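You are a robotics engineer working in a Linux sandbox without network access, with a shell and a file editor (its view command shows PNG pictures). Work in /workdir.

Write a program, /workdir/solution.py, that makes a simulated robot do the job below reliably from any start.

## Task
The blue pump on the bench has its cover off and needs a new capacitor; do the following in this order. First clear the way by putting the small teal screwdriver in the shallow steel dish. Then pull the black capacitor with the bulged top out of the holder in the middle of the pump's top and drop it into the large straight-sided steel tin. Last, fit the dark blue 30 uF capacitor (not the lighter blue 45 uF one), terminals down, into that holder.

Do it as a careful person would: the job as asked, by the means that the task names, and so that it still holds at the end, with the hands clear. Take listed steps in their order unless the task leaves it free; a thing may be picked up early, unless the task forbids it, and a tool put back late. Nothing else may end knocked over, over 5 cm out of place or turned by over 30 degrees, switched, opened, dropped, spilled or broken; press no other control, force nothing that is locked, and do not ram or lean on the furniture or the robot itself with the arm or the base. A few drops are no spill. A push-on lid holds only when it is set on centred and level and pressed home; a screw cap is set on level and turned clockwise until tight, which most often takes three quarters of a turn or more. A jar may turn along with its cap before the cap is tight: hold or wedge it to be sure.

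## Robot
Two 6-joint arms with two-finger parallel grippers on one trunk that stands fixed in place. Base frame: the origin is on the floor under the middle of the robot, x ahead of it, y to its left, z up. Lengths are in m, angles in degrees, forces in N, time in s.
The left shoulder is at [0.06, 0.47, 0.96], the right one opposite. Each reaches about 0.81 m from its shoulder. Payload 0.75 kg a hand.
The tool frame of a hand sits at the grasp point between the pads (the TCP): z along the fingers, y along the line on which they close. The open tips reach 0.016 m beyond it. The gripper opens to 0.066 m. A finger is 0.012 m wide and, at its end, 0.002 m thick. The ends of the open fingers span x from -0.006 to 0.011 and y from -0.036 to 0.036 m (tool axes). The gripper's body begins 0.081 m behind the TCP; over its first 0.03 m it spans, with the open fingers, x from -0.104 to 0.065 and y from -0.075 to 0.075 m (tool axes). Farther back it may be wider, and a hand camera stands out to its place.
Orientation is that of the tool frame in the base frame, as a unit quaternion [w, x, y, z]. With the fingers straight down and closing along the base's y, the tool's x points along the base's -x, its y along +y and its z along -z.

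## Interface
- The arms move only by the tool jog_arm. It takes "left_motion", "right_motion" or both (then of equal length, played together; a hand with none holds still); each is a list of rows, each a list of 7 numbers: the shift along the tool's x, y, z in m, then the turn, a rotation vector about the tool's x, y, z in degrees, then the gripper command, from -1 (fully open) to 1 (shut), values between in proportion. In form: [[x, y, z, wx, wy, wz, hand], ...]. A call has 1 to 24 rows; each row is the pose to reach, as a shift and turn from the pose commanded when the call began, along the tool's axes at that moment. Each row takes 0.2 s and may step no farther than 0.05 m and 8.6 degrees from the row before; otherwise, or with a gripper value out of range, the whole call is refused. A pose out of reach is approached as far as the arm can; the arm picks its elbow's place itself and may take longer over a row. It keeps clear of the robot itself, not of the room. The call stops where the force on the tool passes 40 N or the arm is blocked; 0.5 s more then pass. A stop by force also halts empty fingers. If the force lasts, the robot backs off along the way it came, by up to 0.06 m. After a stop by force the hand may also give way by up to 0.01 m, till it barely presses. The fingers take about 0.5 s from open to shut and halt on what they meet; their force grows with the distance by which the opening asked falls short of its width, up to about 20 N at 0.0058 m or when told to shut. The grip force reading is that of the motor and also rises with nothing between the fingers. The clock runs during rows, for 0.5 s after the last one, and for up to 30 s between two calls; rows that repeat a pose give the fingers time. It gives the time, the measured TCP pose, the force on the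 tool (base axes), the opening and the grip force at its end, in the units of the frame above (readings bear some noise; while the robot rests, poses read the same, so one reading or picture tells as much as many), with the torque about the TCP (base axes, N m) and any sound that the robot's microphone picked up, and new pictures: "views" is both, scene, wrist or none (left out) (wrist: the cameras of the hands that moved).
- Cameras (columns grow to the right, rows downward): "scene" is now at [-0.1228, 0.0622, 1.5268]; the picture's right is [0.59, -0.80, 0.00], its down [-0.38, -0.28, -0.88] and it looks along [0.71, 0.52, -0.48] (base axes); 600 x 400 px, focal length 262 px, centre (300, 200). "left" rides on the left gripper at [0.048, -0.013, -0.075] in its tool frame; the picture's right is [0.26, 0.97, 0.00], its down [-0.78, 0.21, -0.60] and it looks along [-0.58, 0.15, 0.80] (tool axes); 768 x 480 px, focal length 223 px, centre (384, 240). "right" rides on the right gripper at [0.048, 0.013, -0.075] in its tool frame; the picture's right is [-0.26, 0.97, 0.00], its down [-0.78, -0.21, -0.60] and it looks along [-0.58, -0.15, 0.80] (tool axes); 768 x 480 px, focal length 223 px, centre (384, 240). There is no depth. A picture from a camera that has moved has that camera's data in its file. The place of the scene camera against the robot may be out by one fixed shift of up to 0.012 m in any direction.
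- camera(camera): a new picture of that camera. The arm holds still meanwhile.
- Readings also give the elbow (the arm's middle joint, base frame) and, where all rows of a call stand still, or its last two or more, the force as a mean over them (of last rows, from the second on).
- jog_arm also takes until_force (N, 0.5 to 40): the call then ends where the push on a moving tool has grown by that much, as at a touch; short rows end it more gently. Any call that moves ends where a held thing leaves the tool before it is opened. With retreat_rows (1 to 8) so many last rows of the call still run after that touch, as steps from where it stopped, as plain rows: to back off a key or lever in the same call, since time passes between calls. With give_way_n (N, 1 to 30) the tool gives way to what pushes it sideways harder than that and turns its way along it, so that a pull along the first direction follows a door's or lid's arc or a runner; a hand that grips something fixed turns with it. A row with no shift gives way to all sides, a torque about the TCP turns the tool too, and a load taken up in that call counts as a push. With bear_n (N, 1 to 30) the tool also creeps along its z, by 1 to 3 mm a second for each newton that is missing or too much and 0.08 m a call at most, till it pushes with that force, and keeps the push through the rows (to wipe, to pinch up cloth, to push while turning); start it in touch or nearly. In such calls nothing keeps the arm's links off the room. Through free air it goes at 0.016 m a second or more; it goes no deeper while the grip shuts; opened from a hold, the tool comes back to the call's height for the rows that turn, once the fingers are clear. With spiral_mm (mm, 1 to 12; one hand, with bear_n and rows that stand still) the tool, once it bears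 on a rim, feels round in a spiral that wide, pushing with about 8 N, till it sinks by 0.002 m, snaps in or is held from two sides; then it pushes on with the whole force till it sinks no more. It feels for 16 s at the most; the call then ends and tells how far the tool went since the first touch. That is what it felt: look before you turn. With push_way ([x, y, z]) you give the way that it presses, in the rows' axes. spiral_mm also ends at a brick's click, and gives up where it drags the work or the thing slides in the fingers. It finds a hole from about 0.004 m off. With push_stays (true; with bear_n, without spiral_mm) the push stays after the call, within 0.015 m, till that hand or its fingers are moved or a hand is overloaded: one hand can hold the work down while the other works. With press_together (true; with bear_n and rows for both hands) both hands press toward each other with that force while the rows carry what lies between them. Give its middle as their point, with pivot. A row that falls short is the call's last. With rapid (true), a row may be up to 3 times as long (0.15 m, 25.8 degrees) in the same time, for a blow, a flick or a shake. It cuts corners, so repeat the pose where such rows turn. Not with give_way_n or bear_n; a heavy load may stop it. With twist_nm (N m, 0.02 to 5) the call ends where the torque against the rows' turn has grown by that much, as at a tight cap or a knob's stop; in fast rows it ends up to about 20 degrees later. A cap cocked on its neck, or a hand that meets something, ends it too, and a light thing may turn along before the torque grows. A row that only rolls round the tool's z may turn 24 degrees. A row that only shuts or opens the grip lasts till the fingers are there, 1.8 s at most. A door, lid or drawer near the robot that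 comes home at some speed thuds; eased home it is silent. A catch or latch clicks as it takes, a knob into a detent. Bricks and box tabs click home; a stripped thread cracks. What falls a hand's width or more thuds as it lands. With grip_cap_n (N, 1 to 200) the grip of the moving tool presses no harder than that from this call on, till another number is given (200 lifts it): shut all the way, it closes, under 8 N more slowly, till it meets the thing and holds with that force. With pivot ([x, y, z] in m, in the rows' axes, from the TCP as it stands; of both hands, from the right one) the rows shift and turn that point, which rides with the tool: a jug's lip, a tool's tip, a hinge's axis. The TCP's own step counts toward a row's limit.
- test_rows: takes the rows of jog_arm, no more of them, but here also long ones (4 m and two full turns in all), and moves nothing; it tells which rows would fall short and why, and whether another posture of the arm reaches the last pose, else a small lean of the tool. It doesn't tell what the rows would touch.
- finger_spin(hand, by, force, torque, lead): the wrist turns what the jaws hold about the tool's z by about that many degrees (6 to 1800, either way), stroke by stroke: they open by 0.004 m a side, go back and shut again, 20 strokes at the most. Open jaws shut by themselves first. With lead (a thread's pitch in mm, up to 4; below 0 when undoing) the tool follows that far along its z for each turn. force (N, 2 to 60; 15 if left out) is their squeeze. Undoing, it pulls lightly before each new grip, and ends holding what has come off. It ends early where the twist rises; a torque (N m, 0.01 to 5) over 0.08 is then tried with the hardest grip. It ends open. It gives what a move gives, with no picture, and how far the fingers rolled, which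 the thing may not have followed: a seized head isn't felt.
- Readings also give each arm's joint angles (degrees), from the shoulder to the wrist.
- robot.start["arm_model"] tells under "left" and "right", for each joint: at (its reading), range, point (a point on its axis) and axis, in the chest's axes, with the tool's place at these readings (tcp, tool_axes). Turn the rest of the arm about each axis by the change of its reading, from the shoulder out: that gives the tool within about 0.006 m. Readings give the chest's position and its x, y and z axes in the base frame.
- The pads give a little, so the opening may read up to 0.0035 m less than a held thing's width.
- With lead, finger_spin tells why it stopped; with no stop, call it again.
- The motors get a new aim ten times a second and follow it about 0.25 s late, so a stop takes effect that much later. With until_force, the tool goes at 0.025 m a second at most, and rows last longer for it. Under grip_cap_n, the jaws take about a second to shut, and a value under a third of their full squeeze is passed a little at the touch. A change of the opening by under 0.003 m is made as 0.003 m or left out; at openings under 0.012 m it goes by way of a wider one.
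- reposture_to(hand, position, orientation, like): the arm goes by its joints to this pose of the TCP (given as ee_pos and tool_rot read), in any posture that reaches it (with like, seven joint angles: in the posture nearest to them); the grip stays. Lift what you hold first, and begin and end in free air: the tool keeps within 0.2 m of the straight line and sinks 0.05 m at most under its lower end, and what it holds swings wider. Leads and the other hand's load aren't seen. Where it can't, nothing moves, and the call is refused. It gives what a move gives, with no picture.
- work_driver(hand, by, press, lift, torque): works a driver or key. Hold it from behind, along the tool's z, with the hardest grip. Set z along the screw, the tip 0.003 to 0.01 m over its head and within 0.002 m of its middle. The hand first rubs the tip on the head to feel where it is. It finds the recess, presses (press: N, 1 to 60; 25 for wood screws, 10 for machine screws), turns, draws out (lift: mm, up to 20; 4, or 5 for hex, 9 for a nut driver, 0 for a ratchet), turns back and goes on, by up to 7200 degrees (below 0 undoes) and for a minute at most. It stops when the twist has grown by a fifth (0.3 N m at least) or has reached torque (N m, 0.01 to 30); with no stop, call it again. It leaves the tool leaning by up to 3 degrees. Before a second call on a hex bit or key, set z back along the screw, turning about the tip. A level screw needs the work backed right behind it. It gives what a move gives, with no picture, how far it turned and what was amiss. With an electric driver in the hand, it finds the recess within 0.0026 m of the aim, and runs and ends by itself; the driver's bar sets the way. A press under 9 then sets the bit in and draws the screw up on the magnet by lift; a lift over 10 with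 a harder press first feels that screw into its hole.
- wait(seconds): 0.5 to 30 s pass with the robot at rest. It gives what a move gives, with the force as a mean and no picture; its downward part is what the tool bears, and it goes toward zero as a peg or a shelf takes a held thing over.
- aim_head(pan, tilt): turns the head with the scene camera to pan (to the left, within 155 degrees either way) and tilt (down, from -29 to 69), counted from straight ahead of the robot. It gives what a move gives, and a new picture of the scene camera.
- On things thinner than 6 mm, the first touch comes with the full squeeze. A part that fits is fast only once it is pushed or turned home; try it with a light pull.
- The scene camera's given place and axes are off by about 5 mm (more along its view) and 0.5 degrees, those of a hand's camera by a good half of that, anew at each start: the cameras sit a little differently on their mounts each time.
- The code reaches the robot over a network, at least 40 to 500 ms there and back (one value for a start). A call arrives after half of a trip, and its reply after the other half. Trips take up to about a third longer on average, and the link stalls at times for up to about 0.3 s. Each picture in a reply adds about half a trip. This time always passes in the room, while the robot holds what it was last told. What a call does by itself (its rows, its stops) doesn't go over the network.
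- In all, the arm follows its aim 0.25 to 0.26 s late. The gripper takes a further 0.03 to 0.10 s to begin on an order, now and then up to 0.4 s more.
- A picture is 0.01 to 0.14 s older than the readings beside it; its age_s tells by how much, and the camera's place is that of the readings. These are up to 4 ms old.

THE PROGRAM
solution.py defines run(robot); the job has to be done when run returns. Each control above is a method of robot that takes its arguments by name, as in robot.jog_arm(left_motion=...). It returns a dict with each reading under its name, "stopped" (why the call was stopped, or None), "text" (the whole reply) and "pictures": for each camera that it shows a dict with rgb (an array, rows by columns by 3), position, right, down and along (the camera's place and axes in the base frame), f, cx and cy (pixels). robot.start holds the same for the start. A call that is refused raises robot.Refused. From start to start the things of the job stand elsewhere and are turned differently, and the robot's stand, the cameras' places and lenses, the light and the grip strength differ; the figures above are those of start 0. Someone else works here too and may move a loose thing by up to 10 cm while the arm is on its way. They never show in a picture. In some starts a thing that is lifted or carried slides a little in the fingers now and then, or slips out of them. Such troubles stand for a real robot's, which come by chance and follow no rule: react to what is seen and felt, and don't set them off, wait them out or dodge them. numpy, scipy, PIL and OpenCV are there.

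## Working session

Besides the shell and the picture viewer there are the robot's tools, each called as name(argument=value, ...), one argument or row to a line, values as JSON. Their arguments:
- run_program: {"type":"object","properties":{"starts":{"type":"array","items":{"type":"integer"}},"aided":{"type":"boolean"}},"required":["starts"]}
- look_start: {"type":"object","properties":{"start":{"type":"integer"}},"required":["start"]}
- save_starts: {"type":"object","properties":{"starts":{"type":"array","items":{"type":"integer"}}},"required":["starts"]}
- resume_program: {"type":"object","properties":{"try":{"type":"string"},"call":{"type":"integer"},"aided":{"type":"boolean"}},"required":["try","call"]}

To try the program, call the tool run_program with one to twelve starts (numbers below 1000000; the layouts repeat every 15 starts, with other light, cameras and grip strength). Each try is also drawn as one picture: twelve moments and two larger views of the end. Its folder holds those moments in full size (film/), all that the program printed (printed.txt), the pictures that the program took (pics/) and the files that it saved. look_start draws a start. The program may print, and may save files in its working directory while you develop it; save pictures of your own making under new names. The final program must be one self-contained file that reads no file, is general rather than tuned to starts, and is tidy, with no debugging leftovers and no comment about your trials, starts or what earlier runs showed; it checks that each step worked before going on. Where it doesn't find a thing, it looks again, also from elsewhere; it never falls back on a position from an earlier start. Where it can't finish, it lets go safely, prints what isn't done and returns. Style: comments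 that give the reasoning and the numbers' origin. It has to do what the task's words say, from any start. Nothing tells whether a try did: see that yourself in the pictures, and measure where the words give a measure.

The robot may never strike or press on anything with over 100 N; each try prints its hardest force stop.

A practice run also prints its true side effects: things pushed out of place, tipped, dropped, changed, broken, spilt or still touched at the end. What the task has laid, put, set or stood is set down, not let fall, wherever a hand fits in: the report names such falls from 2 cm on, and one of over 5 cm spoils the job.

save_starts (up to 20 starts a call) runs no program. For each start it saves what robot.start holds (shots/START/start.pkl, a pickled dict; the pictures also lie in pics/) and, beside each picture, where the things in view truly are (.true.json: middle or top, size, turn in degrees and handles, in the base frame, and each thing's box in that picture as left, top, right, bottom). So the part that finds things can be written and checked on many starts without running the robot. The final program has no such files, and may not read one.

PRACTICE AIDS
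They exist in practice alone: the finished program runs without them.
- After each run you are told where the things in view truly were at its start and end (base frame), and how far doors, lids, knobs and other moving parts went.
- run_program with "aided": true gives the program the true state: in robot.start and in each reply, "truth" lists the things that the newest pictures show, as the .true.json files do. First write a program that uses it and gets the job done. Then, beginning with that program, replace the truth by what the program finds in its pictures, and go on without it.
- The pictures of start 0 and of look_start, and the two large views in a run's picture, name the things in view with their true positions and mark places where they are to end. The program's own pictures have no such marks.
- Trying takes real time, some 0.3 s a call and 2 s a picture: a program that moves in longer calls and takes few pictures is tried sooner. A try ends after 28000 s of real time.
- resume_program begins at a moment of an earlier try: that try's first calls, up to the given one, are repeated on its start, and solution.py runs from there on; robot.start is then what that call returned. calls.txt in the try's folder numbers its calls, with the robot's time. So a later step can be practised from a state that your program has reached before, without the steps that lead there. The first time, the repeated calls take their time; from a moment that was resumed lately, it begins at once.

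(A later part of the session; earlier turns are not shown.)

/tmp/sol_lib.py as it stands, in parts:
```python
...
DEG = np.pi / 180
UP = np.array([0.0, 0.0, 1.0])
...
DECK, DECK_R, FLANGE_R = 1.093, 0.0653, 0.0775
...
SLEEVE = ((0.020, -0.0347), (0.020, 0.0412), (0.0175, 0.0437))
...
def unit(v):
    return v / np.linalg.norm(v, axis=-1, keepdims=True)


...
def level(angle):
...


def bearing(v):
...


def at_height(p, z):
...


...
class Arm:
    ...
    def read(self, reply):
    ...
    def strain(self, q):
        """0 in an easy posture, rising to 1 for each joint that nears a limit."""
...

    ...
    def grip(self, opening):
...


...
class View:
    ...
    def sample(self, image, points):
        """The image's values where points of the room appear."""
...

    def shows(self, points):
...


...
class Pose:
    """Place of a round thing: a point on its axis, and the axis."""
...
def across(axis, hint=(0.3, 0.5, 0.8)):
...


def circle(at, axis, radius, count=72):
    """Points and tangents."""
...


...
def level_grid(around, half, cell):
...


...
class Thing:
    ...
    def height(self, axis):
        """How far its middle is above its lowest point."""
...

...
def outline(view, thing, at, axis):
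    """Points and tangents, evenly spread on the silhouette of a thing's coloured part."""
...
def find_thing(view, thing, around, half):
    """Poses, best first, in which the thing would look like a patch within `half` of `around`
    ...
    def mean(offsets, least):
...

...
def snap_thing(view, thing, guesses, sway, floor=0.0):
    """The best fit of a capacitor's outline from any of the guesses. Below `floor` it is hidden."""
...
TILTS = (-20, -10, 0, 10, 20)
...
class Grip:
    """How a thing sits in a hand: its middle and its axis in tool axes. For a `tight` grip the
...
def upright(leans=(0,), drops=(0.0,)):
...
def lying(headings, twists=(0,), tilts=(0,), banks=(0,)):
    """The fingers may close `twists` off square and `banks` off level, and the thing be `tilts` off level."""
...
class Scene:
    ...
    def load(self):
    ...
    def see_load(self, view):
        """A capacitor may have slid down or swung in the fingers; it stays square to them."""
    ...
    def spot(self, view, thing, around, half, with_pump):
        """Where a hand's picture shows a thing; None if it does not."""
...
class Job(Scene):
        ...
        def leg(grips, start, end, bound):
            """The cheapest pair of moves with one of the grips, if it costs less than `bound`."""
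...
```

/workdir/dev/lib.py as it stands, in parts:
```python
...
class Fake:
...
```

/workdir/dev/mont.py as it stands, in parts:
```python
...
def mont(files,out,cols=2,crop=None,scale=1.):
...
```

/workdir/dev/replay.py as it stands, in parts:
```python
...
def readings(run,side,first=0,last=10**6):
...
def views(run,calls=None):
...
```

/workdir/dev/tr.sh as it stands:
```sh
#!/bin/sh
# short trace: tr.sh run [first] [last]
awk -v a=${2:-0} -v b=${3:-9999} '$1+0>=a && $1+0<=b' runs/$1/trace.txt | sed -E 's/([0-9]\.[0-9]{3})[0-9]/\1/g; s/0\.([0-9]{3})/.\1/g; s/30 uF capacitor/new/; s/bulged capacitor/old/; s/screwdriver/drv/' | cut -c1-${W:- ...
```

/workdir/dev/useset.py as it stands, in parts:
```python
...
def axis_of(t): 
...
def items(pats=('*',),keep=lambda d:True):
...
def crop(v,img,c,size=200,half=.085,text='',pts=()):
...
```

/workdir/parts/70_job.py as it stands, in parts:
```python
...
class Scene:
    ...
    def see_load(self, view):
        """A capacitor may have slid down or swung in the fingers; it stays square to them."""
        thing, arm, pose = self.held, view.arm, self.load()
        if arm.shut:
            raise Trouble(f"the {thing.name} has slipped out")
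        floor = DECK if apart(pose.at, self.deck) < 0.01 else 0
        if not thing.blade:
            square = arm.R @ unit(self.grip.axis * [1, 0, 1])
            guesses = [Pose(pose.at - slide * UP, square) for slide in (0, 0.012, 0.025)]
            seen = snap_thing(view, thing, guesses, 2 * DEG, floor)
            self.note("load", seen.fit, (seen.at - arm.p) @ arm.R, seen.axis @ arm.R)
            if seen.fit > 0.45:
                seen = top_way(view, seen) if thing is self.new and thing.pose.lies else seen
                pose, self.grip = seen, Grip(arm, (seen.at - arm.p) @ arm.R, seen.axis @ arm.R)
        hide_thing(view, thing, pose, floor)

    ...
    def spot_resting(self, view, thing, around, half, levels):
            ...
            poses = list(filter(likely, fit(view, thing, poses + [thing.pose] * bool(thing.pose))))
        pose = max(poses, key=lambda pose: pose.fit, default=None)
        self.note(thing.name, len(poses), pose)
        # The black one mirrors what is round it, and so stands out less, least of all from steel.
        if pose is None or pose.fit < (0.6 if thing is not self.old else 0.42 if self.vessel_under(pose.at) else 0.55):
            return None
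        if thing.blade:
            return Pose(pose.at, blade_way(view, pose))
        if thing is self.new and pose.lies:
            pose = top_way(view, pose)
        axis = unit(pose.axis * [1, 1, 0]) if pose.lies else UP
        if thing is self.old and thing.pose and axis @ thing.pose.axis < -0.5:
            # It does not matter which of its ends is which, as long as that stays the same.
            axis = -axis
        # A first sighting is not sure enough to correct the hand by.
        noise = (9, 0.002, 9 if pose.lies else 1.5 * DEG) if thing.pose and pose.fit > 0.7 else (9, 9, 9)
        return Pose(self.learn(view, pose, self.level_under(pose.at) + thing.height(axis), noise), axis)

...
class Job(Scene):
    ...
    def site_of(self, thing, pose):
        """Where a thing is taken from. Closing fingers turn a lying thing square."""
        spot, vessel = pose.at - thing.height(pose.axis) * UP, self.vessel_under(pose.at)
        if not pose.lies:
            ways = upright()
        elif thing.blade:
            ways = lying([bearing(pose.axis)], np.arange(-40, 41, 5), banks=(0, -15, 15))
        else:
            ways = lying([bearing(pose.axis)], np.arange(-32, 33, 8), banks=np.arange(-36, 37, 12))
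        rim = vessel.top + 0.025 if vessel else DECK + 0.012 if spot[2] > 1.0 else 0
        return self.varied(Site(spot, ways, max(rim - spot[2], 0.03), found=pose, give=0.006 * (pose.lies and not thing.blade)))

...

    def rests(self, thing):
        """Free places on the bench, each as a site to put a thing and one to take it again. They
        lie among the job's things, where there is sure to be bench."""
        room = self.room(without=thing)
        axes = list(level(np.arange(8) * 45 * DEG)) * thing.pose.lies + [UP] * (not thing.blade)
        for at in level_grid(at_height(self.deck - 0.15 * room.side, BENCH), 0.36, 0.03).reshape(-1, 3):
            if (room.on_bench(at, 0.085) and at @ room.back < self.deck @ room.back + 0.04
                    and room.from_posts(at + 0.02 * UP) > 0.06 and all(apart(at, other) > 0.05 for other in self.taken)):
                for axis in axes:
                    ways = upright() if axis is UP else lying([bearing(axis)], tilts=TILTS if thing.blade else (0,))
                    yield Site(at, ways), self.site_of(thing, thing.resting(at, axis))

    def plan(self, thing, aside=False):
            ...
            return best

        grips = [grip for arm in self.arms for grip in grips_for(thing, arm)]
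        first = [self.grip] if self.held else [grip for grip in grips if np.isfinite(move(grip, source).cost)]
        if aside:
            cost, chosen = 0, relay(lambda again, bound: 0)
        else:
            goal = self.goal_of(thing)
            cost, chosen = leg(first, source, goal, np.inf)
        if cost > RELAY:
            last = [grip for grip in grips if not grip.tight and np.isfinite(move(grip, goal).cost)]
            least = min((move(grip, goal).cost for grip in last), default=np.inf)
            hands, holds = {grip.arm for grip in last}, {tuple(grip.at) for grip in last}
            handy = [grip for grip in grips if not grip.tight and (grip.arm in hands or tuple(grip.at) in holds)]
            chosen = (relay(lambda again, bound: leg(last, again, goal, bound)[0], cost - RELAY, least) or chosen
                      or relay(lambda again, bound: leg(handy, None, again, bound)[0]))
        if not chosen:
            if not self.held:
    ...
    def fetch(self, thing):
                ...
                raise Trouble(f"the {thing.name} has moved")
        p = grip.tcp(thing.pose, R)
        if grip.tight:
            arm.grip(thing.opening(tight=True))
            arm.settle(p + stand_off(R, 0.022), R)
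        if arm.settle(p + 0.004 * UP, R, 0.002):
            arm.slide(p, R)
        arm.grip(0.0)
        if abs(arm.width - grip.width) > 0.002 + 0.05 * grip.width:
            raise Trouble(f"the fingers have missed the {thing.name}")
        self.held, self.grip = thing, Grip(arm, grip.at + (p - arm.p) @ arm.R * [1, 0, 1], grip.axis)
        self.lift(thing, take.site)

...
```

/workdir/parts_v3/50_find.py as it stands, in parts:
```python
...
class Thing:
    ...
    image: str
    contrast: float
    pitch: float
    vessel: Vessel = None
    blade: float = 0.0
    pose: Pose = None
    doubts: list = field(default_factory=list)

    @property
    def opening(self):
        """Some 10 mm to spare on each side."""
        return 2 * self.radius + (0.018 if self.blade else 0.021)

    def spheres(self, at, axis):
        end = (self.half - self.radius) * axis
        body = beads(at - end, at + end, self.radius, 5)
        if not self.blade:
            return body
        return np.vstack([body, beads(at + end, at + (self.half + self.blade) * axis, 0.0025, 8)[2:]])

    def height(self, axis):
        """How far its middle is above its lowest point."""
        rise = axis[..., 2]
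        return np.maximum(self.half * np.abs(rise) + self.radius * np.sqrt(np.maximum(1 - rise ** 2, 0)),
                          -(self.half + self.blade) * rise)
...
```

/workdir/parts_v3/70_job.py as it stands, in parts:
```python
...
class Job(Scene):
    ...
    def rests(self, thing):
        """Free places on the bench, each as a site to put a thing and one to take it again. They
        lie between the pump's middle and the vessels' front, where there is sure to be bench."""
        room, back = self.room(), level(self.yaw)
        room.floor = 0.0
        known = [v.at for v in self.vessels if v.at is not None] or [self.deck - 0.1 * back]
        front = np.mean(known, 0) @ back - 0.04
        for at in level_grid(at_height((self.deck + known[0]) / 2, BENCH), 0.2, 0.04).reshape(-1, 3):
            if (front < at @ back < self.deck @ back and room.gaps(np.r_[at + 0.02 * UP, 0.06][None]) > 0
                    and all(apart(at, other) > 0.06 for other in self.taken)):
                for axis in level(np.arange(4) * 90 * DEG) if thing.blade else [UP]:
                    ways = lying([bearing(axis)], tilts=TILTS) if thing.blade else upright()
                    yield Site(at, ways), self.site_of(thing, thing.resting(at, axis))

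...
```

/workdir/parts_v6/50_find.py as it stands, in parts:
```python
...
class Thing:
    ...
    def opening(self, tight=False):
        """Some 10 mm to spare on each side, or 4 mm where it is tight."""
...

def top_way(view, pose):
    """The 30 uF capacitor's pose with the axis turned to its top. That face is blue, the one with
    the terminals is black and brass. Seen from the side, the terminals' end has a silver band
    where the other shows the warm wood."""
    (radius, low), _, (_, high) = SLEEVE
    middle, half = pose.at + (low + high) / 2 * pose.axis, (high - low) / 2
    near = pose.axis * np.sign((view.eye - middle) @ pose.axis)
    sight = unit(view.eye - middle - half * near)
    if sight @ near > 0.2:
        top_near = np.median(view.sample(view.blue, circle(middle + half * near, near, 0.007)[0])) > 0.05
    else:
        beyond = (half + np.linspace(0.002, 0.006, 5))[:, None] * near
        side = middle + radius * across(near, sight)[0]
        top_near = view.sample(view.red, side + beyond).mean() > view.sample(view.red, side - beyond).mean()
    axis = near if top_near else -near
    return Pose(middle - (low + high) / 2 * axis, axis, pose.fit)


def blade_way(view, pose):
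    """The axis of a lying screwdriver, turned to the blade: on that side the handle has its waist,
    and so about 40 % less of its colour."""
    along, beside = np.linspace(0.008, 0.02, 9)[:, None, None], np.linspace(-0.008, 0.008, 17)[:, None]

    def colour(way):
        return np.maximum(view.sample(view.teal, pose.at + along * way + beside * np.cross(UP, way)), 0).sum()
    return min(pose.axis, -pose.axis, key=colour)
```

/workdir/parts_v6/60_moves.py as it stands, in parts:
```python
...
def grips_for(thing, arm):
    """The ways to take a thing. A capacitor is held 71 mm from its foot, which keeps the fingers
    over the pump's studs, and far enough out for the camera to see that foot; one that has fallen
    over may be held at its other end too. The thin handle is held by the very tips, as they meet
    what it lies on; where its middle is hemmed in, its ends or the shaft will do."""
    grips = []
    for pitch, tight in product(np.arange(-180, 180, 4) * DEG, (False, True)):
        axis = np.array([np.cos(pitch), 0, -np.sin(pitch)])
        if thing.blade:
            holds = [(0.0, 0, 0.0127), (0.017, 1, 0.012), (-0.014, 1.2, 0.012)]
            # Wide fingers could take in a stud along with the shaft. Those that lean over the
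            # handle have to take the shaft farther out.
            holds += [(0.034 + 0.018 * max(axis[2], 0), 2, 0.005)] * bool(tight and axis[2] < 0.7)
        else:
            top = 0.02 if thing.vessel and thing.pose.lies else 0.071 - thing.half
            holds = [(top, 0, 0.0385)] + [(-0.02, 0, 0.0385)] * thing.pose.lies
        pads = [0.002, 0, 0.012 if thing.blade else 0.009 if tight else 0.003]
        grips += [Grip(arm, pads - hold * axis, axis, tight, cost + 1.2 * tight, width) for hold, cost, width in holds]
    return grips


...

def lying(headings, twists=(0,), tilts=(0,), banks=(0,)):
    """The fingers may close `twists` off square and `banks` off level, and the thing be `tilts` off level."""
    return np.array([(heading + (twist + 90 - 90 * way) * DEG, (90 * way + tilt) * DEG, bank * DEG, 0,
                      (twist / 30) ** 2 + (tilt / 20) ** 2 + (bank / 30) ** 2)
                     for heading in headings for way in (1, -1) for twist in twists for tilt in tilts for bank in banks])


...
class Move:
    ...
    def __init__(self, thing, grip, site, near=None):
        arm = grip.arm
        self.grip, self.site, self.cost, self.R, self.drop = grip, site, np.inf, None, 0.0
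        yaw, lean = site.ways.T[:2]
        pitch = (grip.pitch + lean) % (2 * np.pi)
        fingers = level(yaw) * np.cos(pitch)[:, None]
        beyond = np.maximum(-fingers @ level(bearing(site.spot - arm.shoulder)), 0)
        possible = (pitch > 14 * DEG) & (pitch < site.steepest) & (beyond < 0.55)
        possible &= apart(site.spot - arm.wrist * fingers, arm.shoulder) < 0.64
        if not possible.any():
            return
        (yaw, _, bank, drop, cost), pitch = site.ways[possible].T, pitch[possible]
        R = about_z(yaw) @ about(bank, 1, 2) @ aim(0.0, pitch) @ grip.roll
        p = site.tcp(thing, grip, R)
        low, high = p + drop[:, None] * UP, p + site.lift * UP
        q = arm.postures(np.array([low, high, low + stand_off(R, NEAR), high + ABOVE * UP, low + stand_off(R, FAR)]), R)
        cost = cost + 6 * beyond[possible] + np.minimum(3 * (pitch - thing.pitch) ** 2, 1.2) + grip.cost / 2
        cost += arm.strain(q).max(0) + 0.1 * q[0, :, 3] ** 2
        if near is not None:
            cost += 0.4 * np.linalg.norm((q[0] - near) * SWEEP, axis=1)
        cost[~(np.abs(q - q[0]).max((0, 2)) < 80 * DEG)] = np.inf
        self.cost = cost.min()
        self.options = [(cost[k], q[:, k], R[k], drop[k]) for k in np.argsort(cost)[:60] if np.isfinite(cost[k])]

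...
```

```bash
cd /workdir && python3 - <<'E'
from dev.replay import *
for run,calls in (('028_start5',(131,182,196,221,244)),('028_start8',(85,119,134))):
    log=pickle.load(open('runs/'+run+'/r_log.pkl','rb'))
    for c in calls:
        o=log[c][2]; w,x,y,z=o['left_tool_rot']; R=Rotation.from_quat([x,y,z,w]).as_matrix()
        print(run,c,'bank %.0f'%(np.arcsin(R[2,1])/DEG),'pitch %.0f'%(np.arctan2(-R[2,2],R[2,0])/DEG),'yaw of y %.0f'%(bearing(R[:,1])/DEG),o['left_ee_pos'],o['left_wrist_force'],log[c+1][2]['left_gripper_width'])
readings('runs/028_start8','left',116,121)
E
W=150 dev/tr.sh 028_start8 157 300 | grep -vE "^[0-9]* (new \(|dish|tin|load)" | cut -c1-75 | head -70
```

```text
028_start5 131 bank 2 pitch 103 yaw of y -167 [0.589, 0.5501, 0.802] [-23.3, -3.3, 3.0] 0.0037
028_start5 182 bank 12 pitch 106 yaw of y 175 [0.5906, 0.6012, 0.8036] [21.0, 2.8, 12.9] 0.0476
028_start5 196 bank 12 pitch 106 yaw of y 173 [0.5842, 0.5984, 0.8039] [14.5, -1.2, 14.1] 0.0414
028_start5 221 bank -12 pitch 116 yaw of y 176 [0.4626, 0.6173, 0.8099] [7.2, -4.9, 34.8] 0.0389
028_start5 244 bank -0 pitch 116 yaw of y 161 [0.456, 0.6692, 0.7996] [2.9, 0.1, 4.8] 0.038
028_start8 85 bank 1 pitch 50 yaw of y 12 [0.5403, 0.807, 0.799] [2.4, 0.5, 4.3] 0.0387
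028_start8 119 bank 11 pitch 118 yaw of y 27 [0.6856, 0.5517, 0.8086] [-25.3, -5.5, 8.2] 0.0432
028_start8 134 bank 11 pitch 118 yaw of y 35 [0.6918, 0.5448, 0.8039] [-7.4, -2.0, 6.1] 0.0418
116 340.6 2 [-0.2  0.5 11.4] [-0.1 -0.4  0.  -0.8] p [0.685  0.5533 0.8101] F [-24.2, -4.2, 5.1] w 0.0607  
117 341.8 1 [ 4.  -6.8  5.2] [ 1.   0.7 -0.3 -0.8] p [0.6858 0.553  0.8088] F [10.0, 5.1, 6.9] w 0.0607  
118 342.9 1 [ -8.7   4.7 -14.5] [-0.9 -0.3  1.  -0.8] p [0.6834 0.5519 0.8088] F [25.4, 8.0, -0.6] w 0.0605  
119 344.1 1 [ 9.5 -4.3 17. ] [ 1.2  0.2 -0.1 -0.8] p [0.6856 0.5517 0.8086] F [-25.3, -5.5, 8.2] w 0.0607  
120 346.0 4 [0. 0. 0.] [0. 0. 0. 1.] p [0.6864 0.5503 0.8066] F [11.9, 3.9, 9.5] w 0.0432  
121 348.7 4 [0. 0. 0.] [ 0.   0.   0.  -0.8] p [0.6878 0.5503 0.8094] F [7.3, 1.9, 2.1] w 0.061  
158 deck 0.65 [.318 .845 1.093] [-.001 .001 1.000] [-0.1 0.7 -1.6 -0.1 0.9 
158 foot [.576 .148 -1.908] [-1.1 -0.7 57.3]
161 deck 0.76 [.318 .844 1.094] [-.000 .000 1.000] [-0.1 0.7 -1.6 -0.1 0.9 
161 foot [-0.1 1.9 15.5] [-0.1 0.4 57.3]
163 deck 0.70 [.318 .844 1.092] [-.001 .000 1.000] [-0.1 0.7 -1.5 -0.3 1.0 
163 foot [-0.1 -0.4 9.1] [-0.0 -0.4 57.3]
164 deck 0.69 [.318 .844 1.092] [-.001 .000 1.000] [-0.1 0.7 -1.6 -0.2 0.9 
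164 foot [-0.2 -0.5 9.6] [-0.0 -0.4 57.3]
166 deck 0.76 [.318 .845 1.093] [-.000 .000 1.000] [-0.1 0.7 -1.6 -0.2 0.9 
166 foot [0.8 1.9 6.4] [-0.1 0.1 57.3]
168 deck 0.72 [.318 .845 1.093] [-.002 .001 1.000] [-0.1 0.7 -1.5 -0.1 1.0 
168 foot [-0.7 2.1 3.9] [0.0 -0.1 57.3]
170 deck 0.67 [.318 .845 1.092] [-.002 .001 1.000] [-0.1 0.7 -1.5 -0.1 1.0 
170 foot [0.6 0.8 3.2] [-0.2 -0.1 57.3]
172 deck 0.70 [.318 .845 1.092] [-.002 .001 1.000] [-0.1 0.7 -1.5 -0.1 1.0 
172 foot [1.3 0.7 -2.6] [-0.2 -0.1 57.3]
174 deck 0.71 [.318 .845 1.093] [-.002 .001 1.000] [-0.1 0.7 -1.6 -0.1 1.0 
174 foot [1.5 0.9 -2.6] [-0.7 -0.5 57.3]
176 deck 0.67 [.318 .845 1.092] [-.001 -.000 1.000] [-0.1 0.7 -1.6 -0.1 1.0
176 foot [1.4 0.6 -2.4] [-1.6 -0.3 57.3]
179 deck 0.74 [.318 .844 1.093] [-.000 .000 1.000] [-0.1 0.7 -1.6 -0.1 1.0 
179 foot [1.4 1.1 16.7] [-0.8 0.0 57.3]
181 deck 0.67 [.318 .844 1.092] [-.001 .000 1.000] [-0.1 0.7 -1.6 -0.2 1.0 
181 foot [-0.3 -0.5 8.2] [-0.0 -0.2 57.3]
182 deck 0.65 [.318 .844 1.092] [-.000 .000 1.000] [-0.1 0.7 -1.6 -0.2 1.0 
182 foot [-0.5 -0.7 8.3] [0.0 -0.2 57.3]
184 deck 0.61 [.318 .845 1.093] [.000 -.001 1.000] [-0.1 0.7 -1.6 -0.2 1.0 
184 foot [-0.6 -1.5 4.5] [0.1 -0.2 57.3]
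186 deck 0.55 [.317 .847 1.103] [.001 -.002 1.000] [-0.1 0.7 -1.5 -0.2 1.0 
186 deck 0.55 [.317 .847 1.103] [.001 -.002 1.000] [-0.1 0.7 -1.5 -0.2 1.0 
186 trouble the pump's top is not seen
187 plan 0.79 None 0.79 left 32.21 0.00  True [.318 .844 1.049] 0.00 106.87
190 deck 0.85 [.318 .841 1.092] [-.001 .001 1.000] [-0.1 0.7 -1.5 -0.2 1.0 
190 plan 0.49 None 0.49 left 31.99 0.00  True [.318 .842 1.049] 0.00 76.72
193 deck 0.64 [.318 .845 1.094] [.000 .001 1.000] [-.109 .615 -1.358 .260 .
195 deck 0.74 [.317 .844 1.092] [-.000 .000 1.000] [-.134 .591 -1.220 .259 
195 foot [0.0 0.6 16.6] [-0.3 -0.1 57.3]
197 deck 0.71 [.317 .845 1.092] [-.001 .000 1.000] [-.135 .579 -1.258 .299 
197 foot [-0.1 0.0 8.8] [0.1 0.0 57.3]
198 deck 0.70 [.317 .845 1.092] [-.000 .000 1.000] [-.141 .570 -1.288 .317 
198 foot [-0.2 -0.1 8.9] [0.1 0.0 57.3]
200 deck 0.67 [.318 .845 1.093] [-.000 .000 1.000] [-.145 .560 -1.307 .323 
200 foot [-0.3 -0.7 4.8] [0.0 0.2 57.3]
202 deck 0.67 [.318 .845 1.092] [-.000 .002 1.000] [-.146 .566 -1.261 .244 
202 foot [-.022 -.499 -1.234] [-0.0 0.3 57.3]
204 deck 0.67 [.318 .845 1.093] [-.001 .001 1.000] [-.149 .558 -1.272 .245 
204 foot [0.2 0.4 -2.5] [-0.5 -0.1 57.3]
206 deck 0.67 [.317 .845 1.093] [-.000 .000 1.000] [-.150 .552 -1.266 .236 
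206 foot [0.3 0.3 -2.7] [-0.9 -0.0 57.3]
211 deck 0.74 [.318 .844 1.093] [-.000 .000 1.000] [-.155 .546 -1.265 .204 
211 foot [-0.5 1.0 16.2] [0.1 -0.5 57.3]
213 deck 0.88 [.318 .844 1.093] [.000 .000 1.000] [-.146 .568 -1.222 .067 .
213 foot [-8.4 -6.3 8.8] [7.0 5.0 56.6]
214 deck 0.88 [.318 .844 1.093] [.000 .000 1.000] [-.143 .574 -1.204 .072 .
214 foot [-8.6 -6.6 8.1] [7.3 5.4 56.6]
216 deck 0.81 [.318 .844 1.091] [-.002 .000 1.000] [-.141 .583 -1.178 .052 
216 foot [0.6 -2.7 5.5] [1.1 1.8 57.3]
218 deck 0.87 [.318 .845 1.093] [-.003 .000 1.000] [-.117 .582 -1.410 .070 
218 foot [0.1 0.2 2.2] [-0.1 0.7 57.3]
220 deck 0.87 [.318 .845 1.094] [-.003 .000 1.000] [-.128 .578 -1.324 .019 
220 foot [0.4 2.7 1.7] [-0.1 -0.2 57.3]
222 deck 0.87 [.318 .844 1.091] [-.005 .000 1.000] [-.138 .578 -1.224 -.074
222 foot [0.7 0.1 3.1] [0.0 0.0 57.3]
224 deck 0.86 [.318 .845 1.093] [-.005 .000 1.000] [-0.1 0.5 -1.3 0.0 0.8 2
224 foot [0.2 1.3 4.1] [0.0 -0.1 57.3]
226 deck 0.92 [.318 .845 1.093] [-.002 .001 1.000] [-0.1 0.5 -1.3 -0.0 0.8 
226 foot [-.169 1.145 -1.478] [-0.0 0.1 57.3]
228 deck 0.89 [.318 .845 1.093] [-.004 .002 1.000] [-0.1 0.5 -1.2 -0.1 0.8 
228 foot [5.0 3.8 -6.9] [-4.2 -1.8 57.1]
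230 deck 0.83 [.318 .845 1.092] [.000 -.002 1.000] [-0.2 0.5 -1.2 -0.1 0.8 
```

```bash
cd /workdir && cat > dev/t62.py <<'E'
"""face test of the new cap"""
from dev.useset import *
ims=[]; up=[]
for job,v,d in items(sys.argv[1:] or ('*',),keep=lambda d:CAP in d['now']):
    t=d['T'][CAP]; c=np.array(t['centre']); dist=np.linalg.norm(c-v.eye); ax=axis_of(t)
    if dist>.42 or 12<t.get('tilt',0)<80: continue
    G=[p for z in (c[2]-job.new.height(ax),) for p in find_thing(v,job.new,at_height(c,z),.06)][:2] if dist>.16 else []
    P=[snap_thing(v,job.new,[Pose(c+s,ax)],2*DEG) for s in level_grid(np.zeros(3),.01,.01).reshape(-1,3)]+[snap_thing(v,job.new,[g],2*DEG) for g in G]
    pose=max(P,key=lambda p:p.fit)
    if pose.fit<.55: continue
    (radius, low), _, (_, high) = SLEEVE
    middle, half = pose.at + (low + high) / 2 * pose.axis, (high - low) / 2
    near = pose.axis * np.sign((v.eye - middle) @ pose.axis); face=middle+(half+.003)*near
    facing=unit(v.eye-face)@near; n=across(near,unit(v.eye-middle))[0]
    b=v.rgb[...,2]; F=circle(face,near,.007)[0]
    side=middle+radius*n+np.linspace(-.8,.8,9)[:,None]*half*near
    ratio=np.median(v.sample(b,F))/np.median(v.sample(b,side)); blue=np.median(v.sample(v.blue,F))
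    if t.get('tilt',0)<30: up.append((ratio,blue,facing,v.shows(F).mean()))
    elif facing>.1: ims.append(crop(v,v.rgb,pose.at,150,.06,'c%.2f r%.2f b%.2f'%(facing,ratio,blue),[(F[::6],(255,0,0))]))
up=np.array(up); print(len(up),np.percentile(up[up[:,2]>.3],(0,2,10,50,100),axis=0))
mont(ims,'pics/m.png',cols=10)
E
time python3 -m dev.t62
```

```text
271 [[ 0.16 -0.07  0.32  0.  ]
 [ 0.43 -0.04  0.37  0.  ]
 [ 1.01  0.08  0.47  0.  ]
 [ 1.38  0.25  0.79  1.  ]
 [ 5.01  0.48  0.97  1.  ]]
real	1m0.297s
user	0m59.770s
sys	0m1.343s
```

View /workdir/pics/m.png

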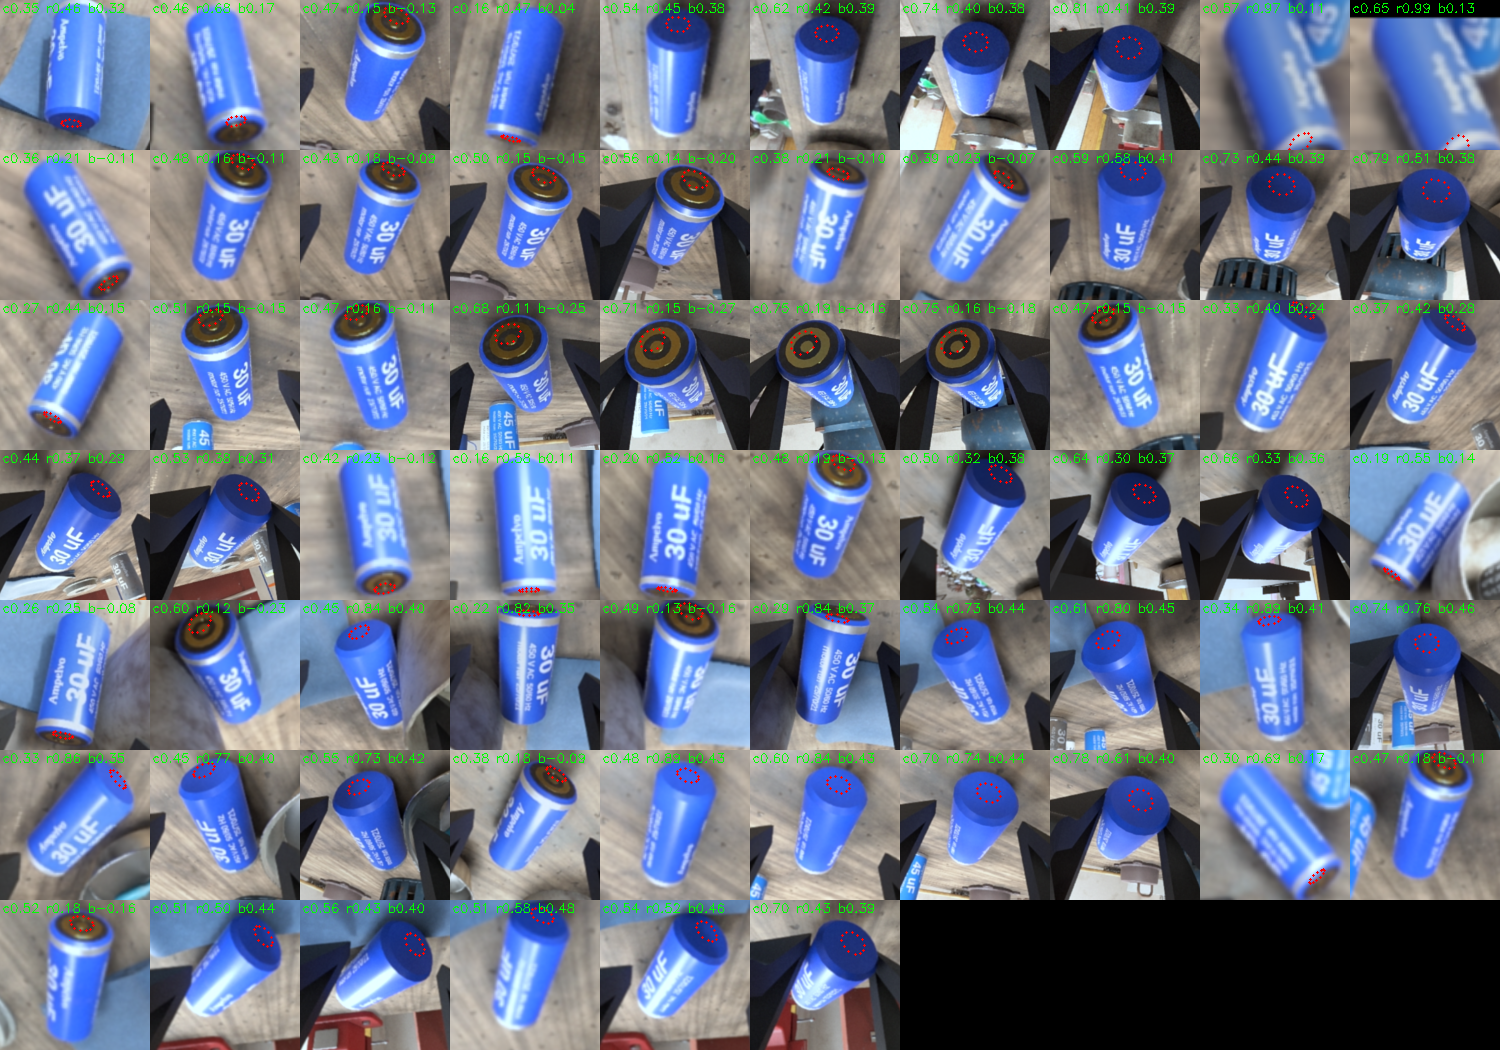

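```bash
cd /workdir && python3 - <<'E'
from dev.ed import sub
s=open('parts/50_find.py').read()
a=s.index('def top_way'); b=s.index('def blade_way')
s=s[:a]+'''def top_way(view, pose, likely):
    """The 30 uF capacitor's pose with the axis turned to its top. That face is blue, with a tone of
    0.24 or more; the one with the terminals is dark brass, with -0.07 or less. Where neither shows
    plainly, from the side or for glare, the axis takes the `likely` way."""
    (_, low), _, (_, high) = SLEEVE
    middle = pose.at + (low + high) / 2 * pose.axis
    near = pose.axis * np.sign((view.eye - middle) @ pose.axis)
    face = circle(middle + (high - low + 0.009) / 2 * near, near, 0.007)[0]
    tone, blue = (np.median(view.sample(image, face)) for image in (view.blue, view.rgb[..., 2]))
    if view.shows(face).all() and unit(view.eye - face[0]) @ near > 0.35:
        likely = near if tone > 0.2 else -near if tone < -0.05 and blue < 128 else likely
    axis = near if near @ likely > 0 else -near
    return Pose(middle - (low + high) / 2 * axis, axis, pose.fit)


'''+s[b:]
open('parts/50_find.py','w').write(s)
sub('70','''        if thing is self.new and pose.lies:
            pose = top_way(view, pose)
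        axis = unit(pose.axis * [1, 1, 0]) if pose.lies else UP
        if thing is self.old and thing.pose and axis @ thing.pose.axis < -0.5:
            # It does not matter which of its ends is which, as long as that stays the same.
            axis = -axis
''','''        before = thing.pose.axis + 0.5 * UP if thing.pose else UP
        if thing is self.new:
            pose = top_way(view, pose, before)
        elif pose.lies and pose.axis @ before < 0:
            # It does not matter which end of the old one is which, as long as that stays the same.
            pose.axis = -pose.axis
        axis = unit(pose.axis * ([0, 0, 1] if pose.stands else [1, 1, 0]))
''')
sub('40','''    @property
    def lies(self):
        return bool(self.axis[2] < 0.7)
''','''    @property
    def lies(self):
        return bool(abs(self.axis[2]) < 0.7)

    @property
    def fallen(self):
        """It lies, or stands on its head."""
        return bool(self.axis[2] < 0.7)
''')
sub('70',"unit(pose.axis * ([0, 0, 1] if pose.stands else [1, 1, 0]))","unit(pose.axis * ([1, 1, 0] if pose.lies else UP))")
sub('70',"9 if pose.lies else 1.5 * DEG)","9 if pose.fallen else 1.5 * DEG)")
sub('60',"[(-0.02, 0, 0.0385)] * thing.pose.lies","[(-0.02, 0, 0.0385)] * thing.pose.fallen")
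sub('70','''        if not pose.lies:
            ways = upright()
''','''        if not pose.lies:
            ways = upright([180 * pose.fallen])
''')
sub('70','''            ways = lying([bearing(pose.axis)], np.arange(-40, 41, 5), banks=(0, -15, 15))
        else:
            ways = lying([bearing(pose.axis)], np.arange(-32, 33, 8), banks=np.arange(-36, 37, 12))
''','''            ways = lying([bearing(pose.axis)], np.arange(-40, 41, 5), banks=(0, -15, 15))
        else:
            ways = lying([bearing(pose.axis)], np.arange(-32, 33, 8), banks=np.arange(-36, 37, 12), ease=12)
''')
sub('70','''"""Where a thing is taken from. Closing fingers turn a lying thing square."""''','''"""Where a thing is taken from. Closing fingers turn the thin handle square, but a thick
        capacitor only by some 10 degrees."""''')
sub('60','''def lying(headings, twists=(0,), tilts=(0,), banks=(0,)):
    """The fingers may close `twists` off square and `banks` off level, and the thing be `tilts` off level."""''','''def lying(headings, twists=(0,), tilts=(0,), banks=(0,), ease=30):
    """The fingers may close `twists` off square and `banks` off level, and the thing be `tilts` off
    level. A twist of `ease` costs 1."""''')
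sub('60',"(twist / 30) ** 2","(twist / ease) ** 2")
sub('70','''        axes = list(level(np.arange(8) * 45 * DEG)) * thing.pose.lies + [UP] * (not thing.blade)
''','''        axes = list(level(np.arange(8) * 45 * DEG)) * thing.pose.fallen + [UP] * (not thing.blade and not self.askew())
''')
sub('70',"lying([bearing(axis)], tilts=TILTS if thing.blade else (0,))","lying([bearing(axis)], tilts=TILTS, ease=12)" if 0 else "lying([bearing(axis)], tilts=TILTS)")
sub('70','''    def rests(self, thing):''','''    def askew(self):
        """Whether the new capacitor was picked up over 7 degrees off square, which spreads the fingers
        by 2 mm. It may snap square at any touch, so it is not taken to the holder like that."""
        return self.held is self.new and self.new.pose.lies and self.grip.arm.width > 0.0405

    def rests(self, thing):''')
sub('70','''            cost, chosen = leg(first, source, goal, np.inf)
''','''            cost, chosen = leg(first * (not self.askew()), source, goal, np.inf)
''')
sub('70','''        if abs(arm.width - grip.width) > 0.002 + 0.05 * grip.width:
''','''        # A capacitor that lies 30 degrees askew spreads the fingers by 12 mm more.
        spare = 0.002 + 0.05 * grip.width
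        if not -spare < arm.width - grip.width < (0.012 if thing.pose.lies and not thing.blade else spare):
''')
sub('70','''        """A capacitor may have slid down or swung in the fingers; it stays square to them."""''','''        """A capacitor may have slid down or swung in the fingers; it stays nearly square to them."""''')
sub('70','''            square = arm.R @ unit(self.grip.axis * [1, 0, 1])
            guesses = [Pose(pose.at - slide * UP, square) for slide in (0, 0.012, 0.025)]
''','''            square = arm.R @ unit(self.grip.axis * [1, 0, 1])
            guesses = [Pose(pose.at - slide * UP, square) for slide in (0, 0.012, 0.025)]
            guesses += [Pose(pose.at - 0.003 * way, unit(square + 0.12 * way)) for way in (arm.R[:, 1], -arm.R[:, 1])]
''')
sub('70',"seen = top_way(view, seen) if thing is self.new and thing.pose.lies else seen","seen = top_way(view, seen, pose.axis) if thing is self.new else seen")
sub('60','''        cost += arm.strain(q).max(0) + 0.1 * q[0, :, 3] ** 2
''','''        cost += arm.strain(q).max(0) + 0.1 * q[0, :, 3] ** 2
        if site.found and not thing.blade:
            # Fingertips that bear on the bench would not shut well.
            tips = list(product((-0.006, 0.011), np.array([-0.5, 0.5]) * (thing.opening(grip.tight) + 0.006), [0.016]))
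            cost += (np.maximum(site.spot[2] + 0.003 - p[:, 2] - (R[:, 2] @ np.transpose(tips)).min(1), 0) / 0.004) ** 2
''')
E
cat > /tmp/e.py <<'E'
from dev.replay import *
run='runs/028_start8'; log=pickle.load(open(run+'/r_log.pkl','rb'))
job=Job(Fake(log[0][2])); job.deck=np.array([.318,.844,DECK]); job.held=job.new; job.new.pose=Pose(np.zeros(3),level(np.array(0.)))
job.note=lambda *a:print(*map(fmt,a),end=' ')
for v in views(run,[137,141,145,150,163,184,195,204,213,218]):
    job.grip=Grip(v.arm,np.array([-.024,0,.021]),unit(np.array([.84,0,-.54]))); job.see_load(v)
    t=[t for t in log[v.i][2]['truth'] if t['name']==CAP][0]; print(v.i,t['tilt'],v.arm.width)
E
cp /tmp/e.py dev/t63.py; python3 -m dev.t63; cat dev/mc.py
```

```text
load 0.75 [-0.0247 -0.0043 0.0203] [0.8492 0.0935 -0.5197] 137 90 0.0418
load 0.81 [-0.0251 -0.0047 0.0223] [0.8434 0.0756 -0.5319] 141 10 0.0416
load 0.82 [-0.0250 -0.0044 0.0220] [0.8429 0.0775 -0.5324] 145 10 0.0416
load 0.82 [-0.0248 -0.0042 0.0220] [0.8443 0.0740 -0.5308] 150 11 0.0416
load 0.83 [-0.0251 -0.0040 0.0215] [0.8447 0.0727 -0.5302] 163 11 0.0412
load 0.79 [-0.0250 -0.0037 0.0208] [0.8577 0.0622 -0.5104] 184 10 0.0403
load 1.00 [-0.0251 -0.0057 0.0183] [0.8920 0.1420 -0.4291] 195 9 0.0403
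load 1.00 [-0.0254 -0.0056 0.0180] [0.8986 0.1339 -0.4178] 204 10 0.0403
load 1.00 [-0.0254 -0.0049 0.0176] [0.8990 0.1231 -0.4203] 213 10 0.04
load 0.98 [-0.0252 -0.0056 0.0175] [0.8986 0.1251 -0.4205] 218 1 0.04
"""Random resting poses: is there a plan?  mc.py what n layouts..."""
from dev.sim import *
what,n=sys.argv[1],int(sys.argv[2]); rng=np.random.default_rng(1)
def sample(job):
    th={'d':job.driver,'o':job.old,'n':job.new}[what[0]]
    if th is not job.driver: job.driver.pose=job.driver.resting(at_height(job.dish.at,DISH_FLOOR),level(np.array(0.)))
    if th is job.new: job.old.pose=job.old.resting(at_height(job.tin.at,TIN_FLOOR),UP)
    room=job.room(without=th)
    while True:
        ax=level(np.array(rng.uniform(-np.pi,np.pi)))
        if what[1]=='d': at=job.deck+np.r_[rng.uniform(-.07,.07,2),0]; ok=apart(at+.008*ax*bool(th.blade),job.deck)<.07
        elif what[1]=='s': at=at_height(job.dish.at,DISH_FLOOR)+np.r_[rng.uniform(-.06,.06,2),0]; ok=job.vessel_under(at) is job.dish
        else: at=at_height(job.deck+about_z(job.yaw)@[rng.uniform(-.2,.1),rng.uniform(-.4,.15),0],BENCH); ok=job.vessel_under(at) is None and apart(at,job.deck)>.09
        p=th.resting(at,ax); sp=th.spheres(p.at,p.axis)
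        g=(room.from_posts(sp[:,:3]+.0005*UP)-sp[:,3]).min()
        if ok and g>-.0001: th.pose=p; return th,(room.from_posts(sp[:,:3]+.012*UP)-sp[:,3]).min()
tot=bad=0
for k in map(int,sys.argv[3:]):
    for i in range(n):
        job,r=setup(k); th,g=sample(job); p=th.pose; t=time.process_time(); loc=about_z(-job.yaw)@(p.at-job.deck); head='%d uv %s hd %d gap %d'%(k,np.round(loc[:2]*1000).astype(int),(bearing(p.axis)-job.yaw+np.pi)%(2*np.pi)/DEG-180,g*1e3)
        tot+=1
        try:
            take,put=job.plan(th); g=take.grip
            if os.environ.get('V'): print(head,g.arm.side[0],'hold %.3f'%(-(g.at-[.002,0,.012])@g.axis),'tight'*g.tight,'pitch %d'%(np.arcsin(-take.R[2,2])/DEG),'%.1f+%.1f'%(take.cost,put.cost),'' if put.site.final else 'relay','%.0fs'%(time.process_time()-t),flush=True)
        except Trouble: bad+=1; print(head,'NONE %.0fs'%(time.process_time()-t),flush=True)
print(bad,'of',tot)
```

```bash
cd /workdir && cat > dev/t63.py <<'E'
from dev.replay import *
from dev.useset import crop
run='runs/028_start8'; log=pickle.load(open(run+'/r_log.pkl','rb'))
job=Job(Fake(log[0][2])); job.deck=np.array([.318,.844,DECK]); job.held=th=job.new; ims=[]
for v in views(run,[137,141,145,184,195]):
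    arm=v.arm; P=[]
    for at,ax in (([-.025,-.0044,.022],[.843,.0775,-.532]),([-.0254,-.0056,.018],[.8986,.134,-.418])):
        p=snap_thing(v,th,[Pose(arm.p+arm.R@at,arm.R@unit(np.array(ax)))],2*DEG); print(v.i,'%.2f'%p.fit,fmt((p.at-arm.p)@arm.R),fmt(p.axis@arm.R)); P.append(outline(v,th,p.at,p.axis)[0])
    ims.append(crop(v,v.rgb*(.5+.5*v.clear[...,None]),p.at,380,.06,str(v.i),[(P[0],(255,0,0)),(P[1],(0,255,0))]))
    ims.append(crop(v,v.navy*400+60,p.at,380,.06,str(v.i)))
mont(ims[0::2]+ims[1::2],'pics/m.png',cols=5)
E
python3 -m dev.t63
```

```text
137 0.75 [-0.0245 -0.0041 0.0204] [0.8427 0.0773 -0.5328]
137 0.99 [-0.0256 -0.0070 0.0180] [0.8835 0.2030 -0.4221]
141 0.80 [-0.0250 -0.0047 0.0222] [0.8427 0.0723 -0.5335]
141 1.00 [-0.0258 -0.0079 0.0190] [0.8850 0.1952 -0.4227]
145 0.79 [-0.0249 -0.0043 0.0221] [0.8409 0.0707 -0.5366]
145 1.00 [-0.0259 -0.0074 0.0193] [0.8843 0.1961 -0.4238]
184 0.79 [-0.0251 -0.0042 0.0202] [0.8657 0.0787 -0.4943]
184 1.00 [-0.0258 -0.0060 0.0185] [0.8952 0.1515 -0.4192]
195 1.00 [-0.0250 -0.0057 0.0183] [0.8919 0.1399 -0.4300]
195 1.00 [-0.0252 -0.0056 0.0186] [0.8948 0.1445 -0.4224]
```

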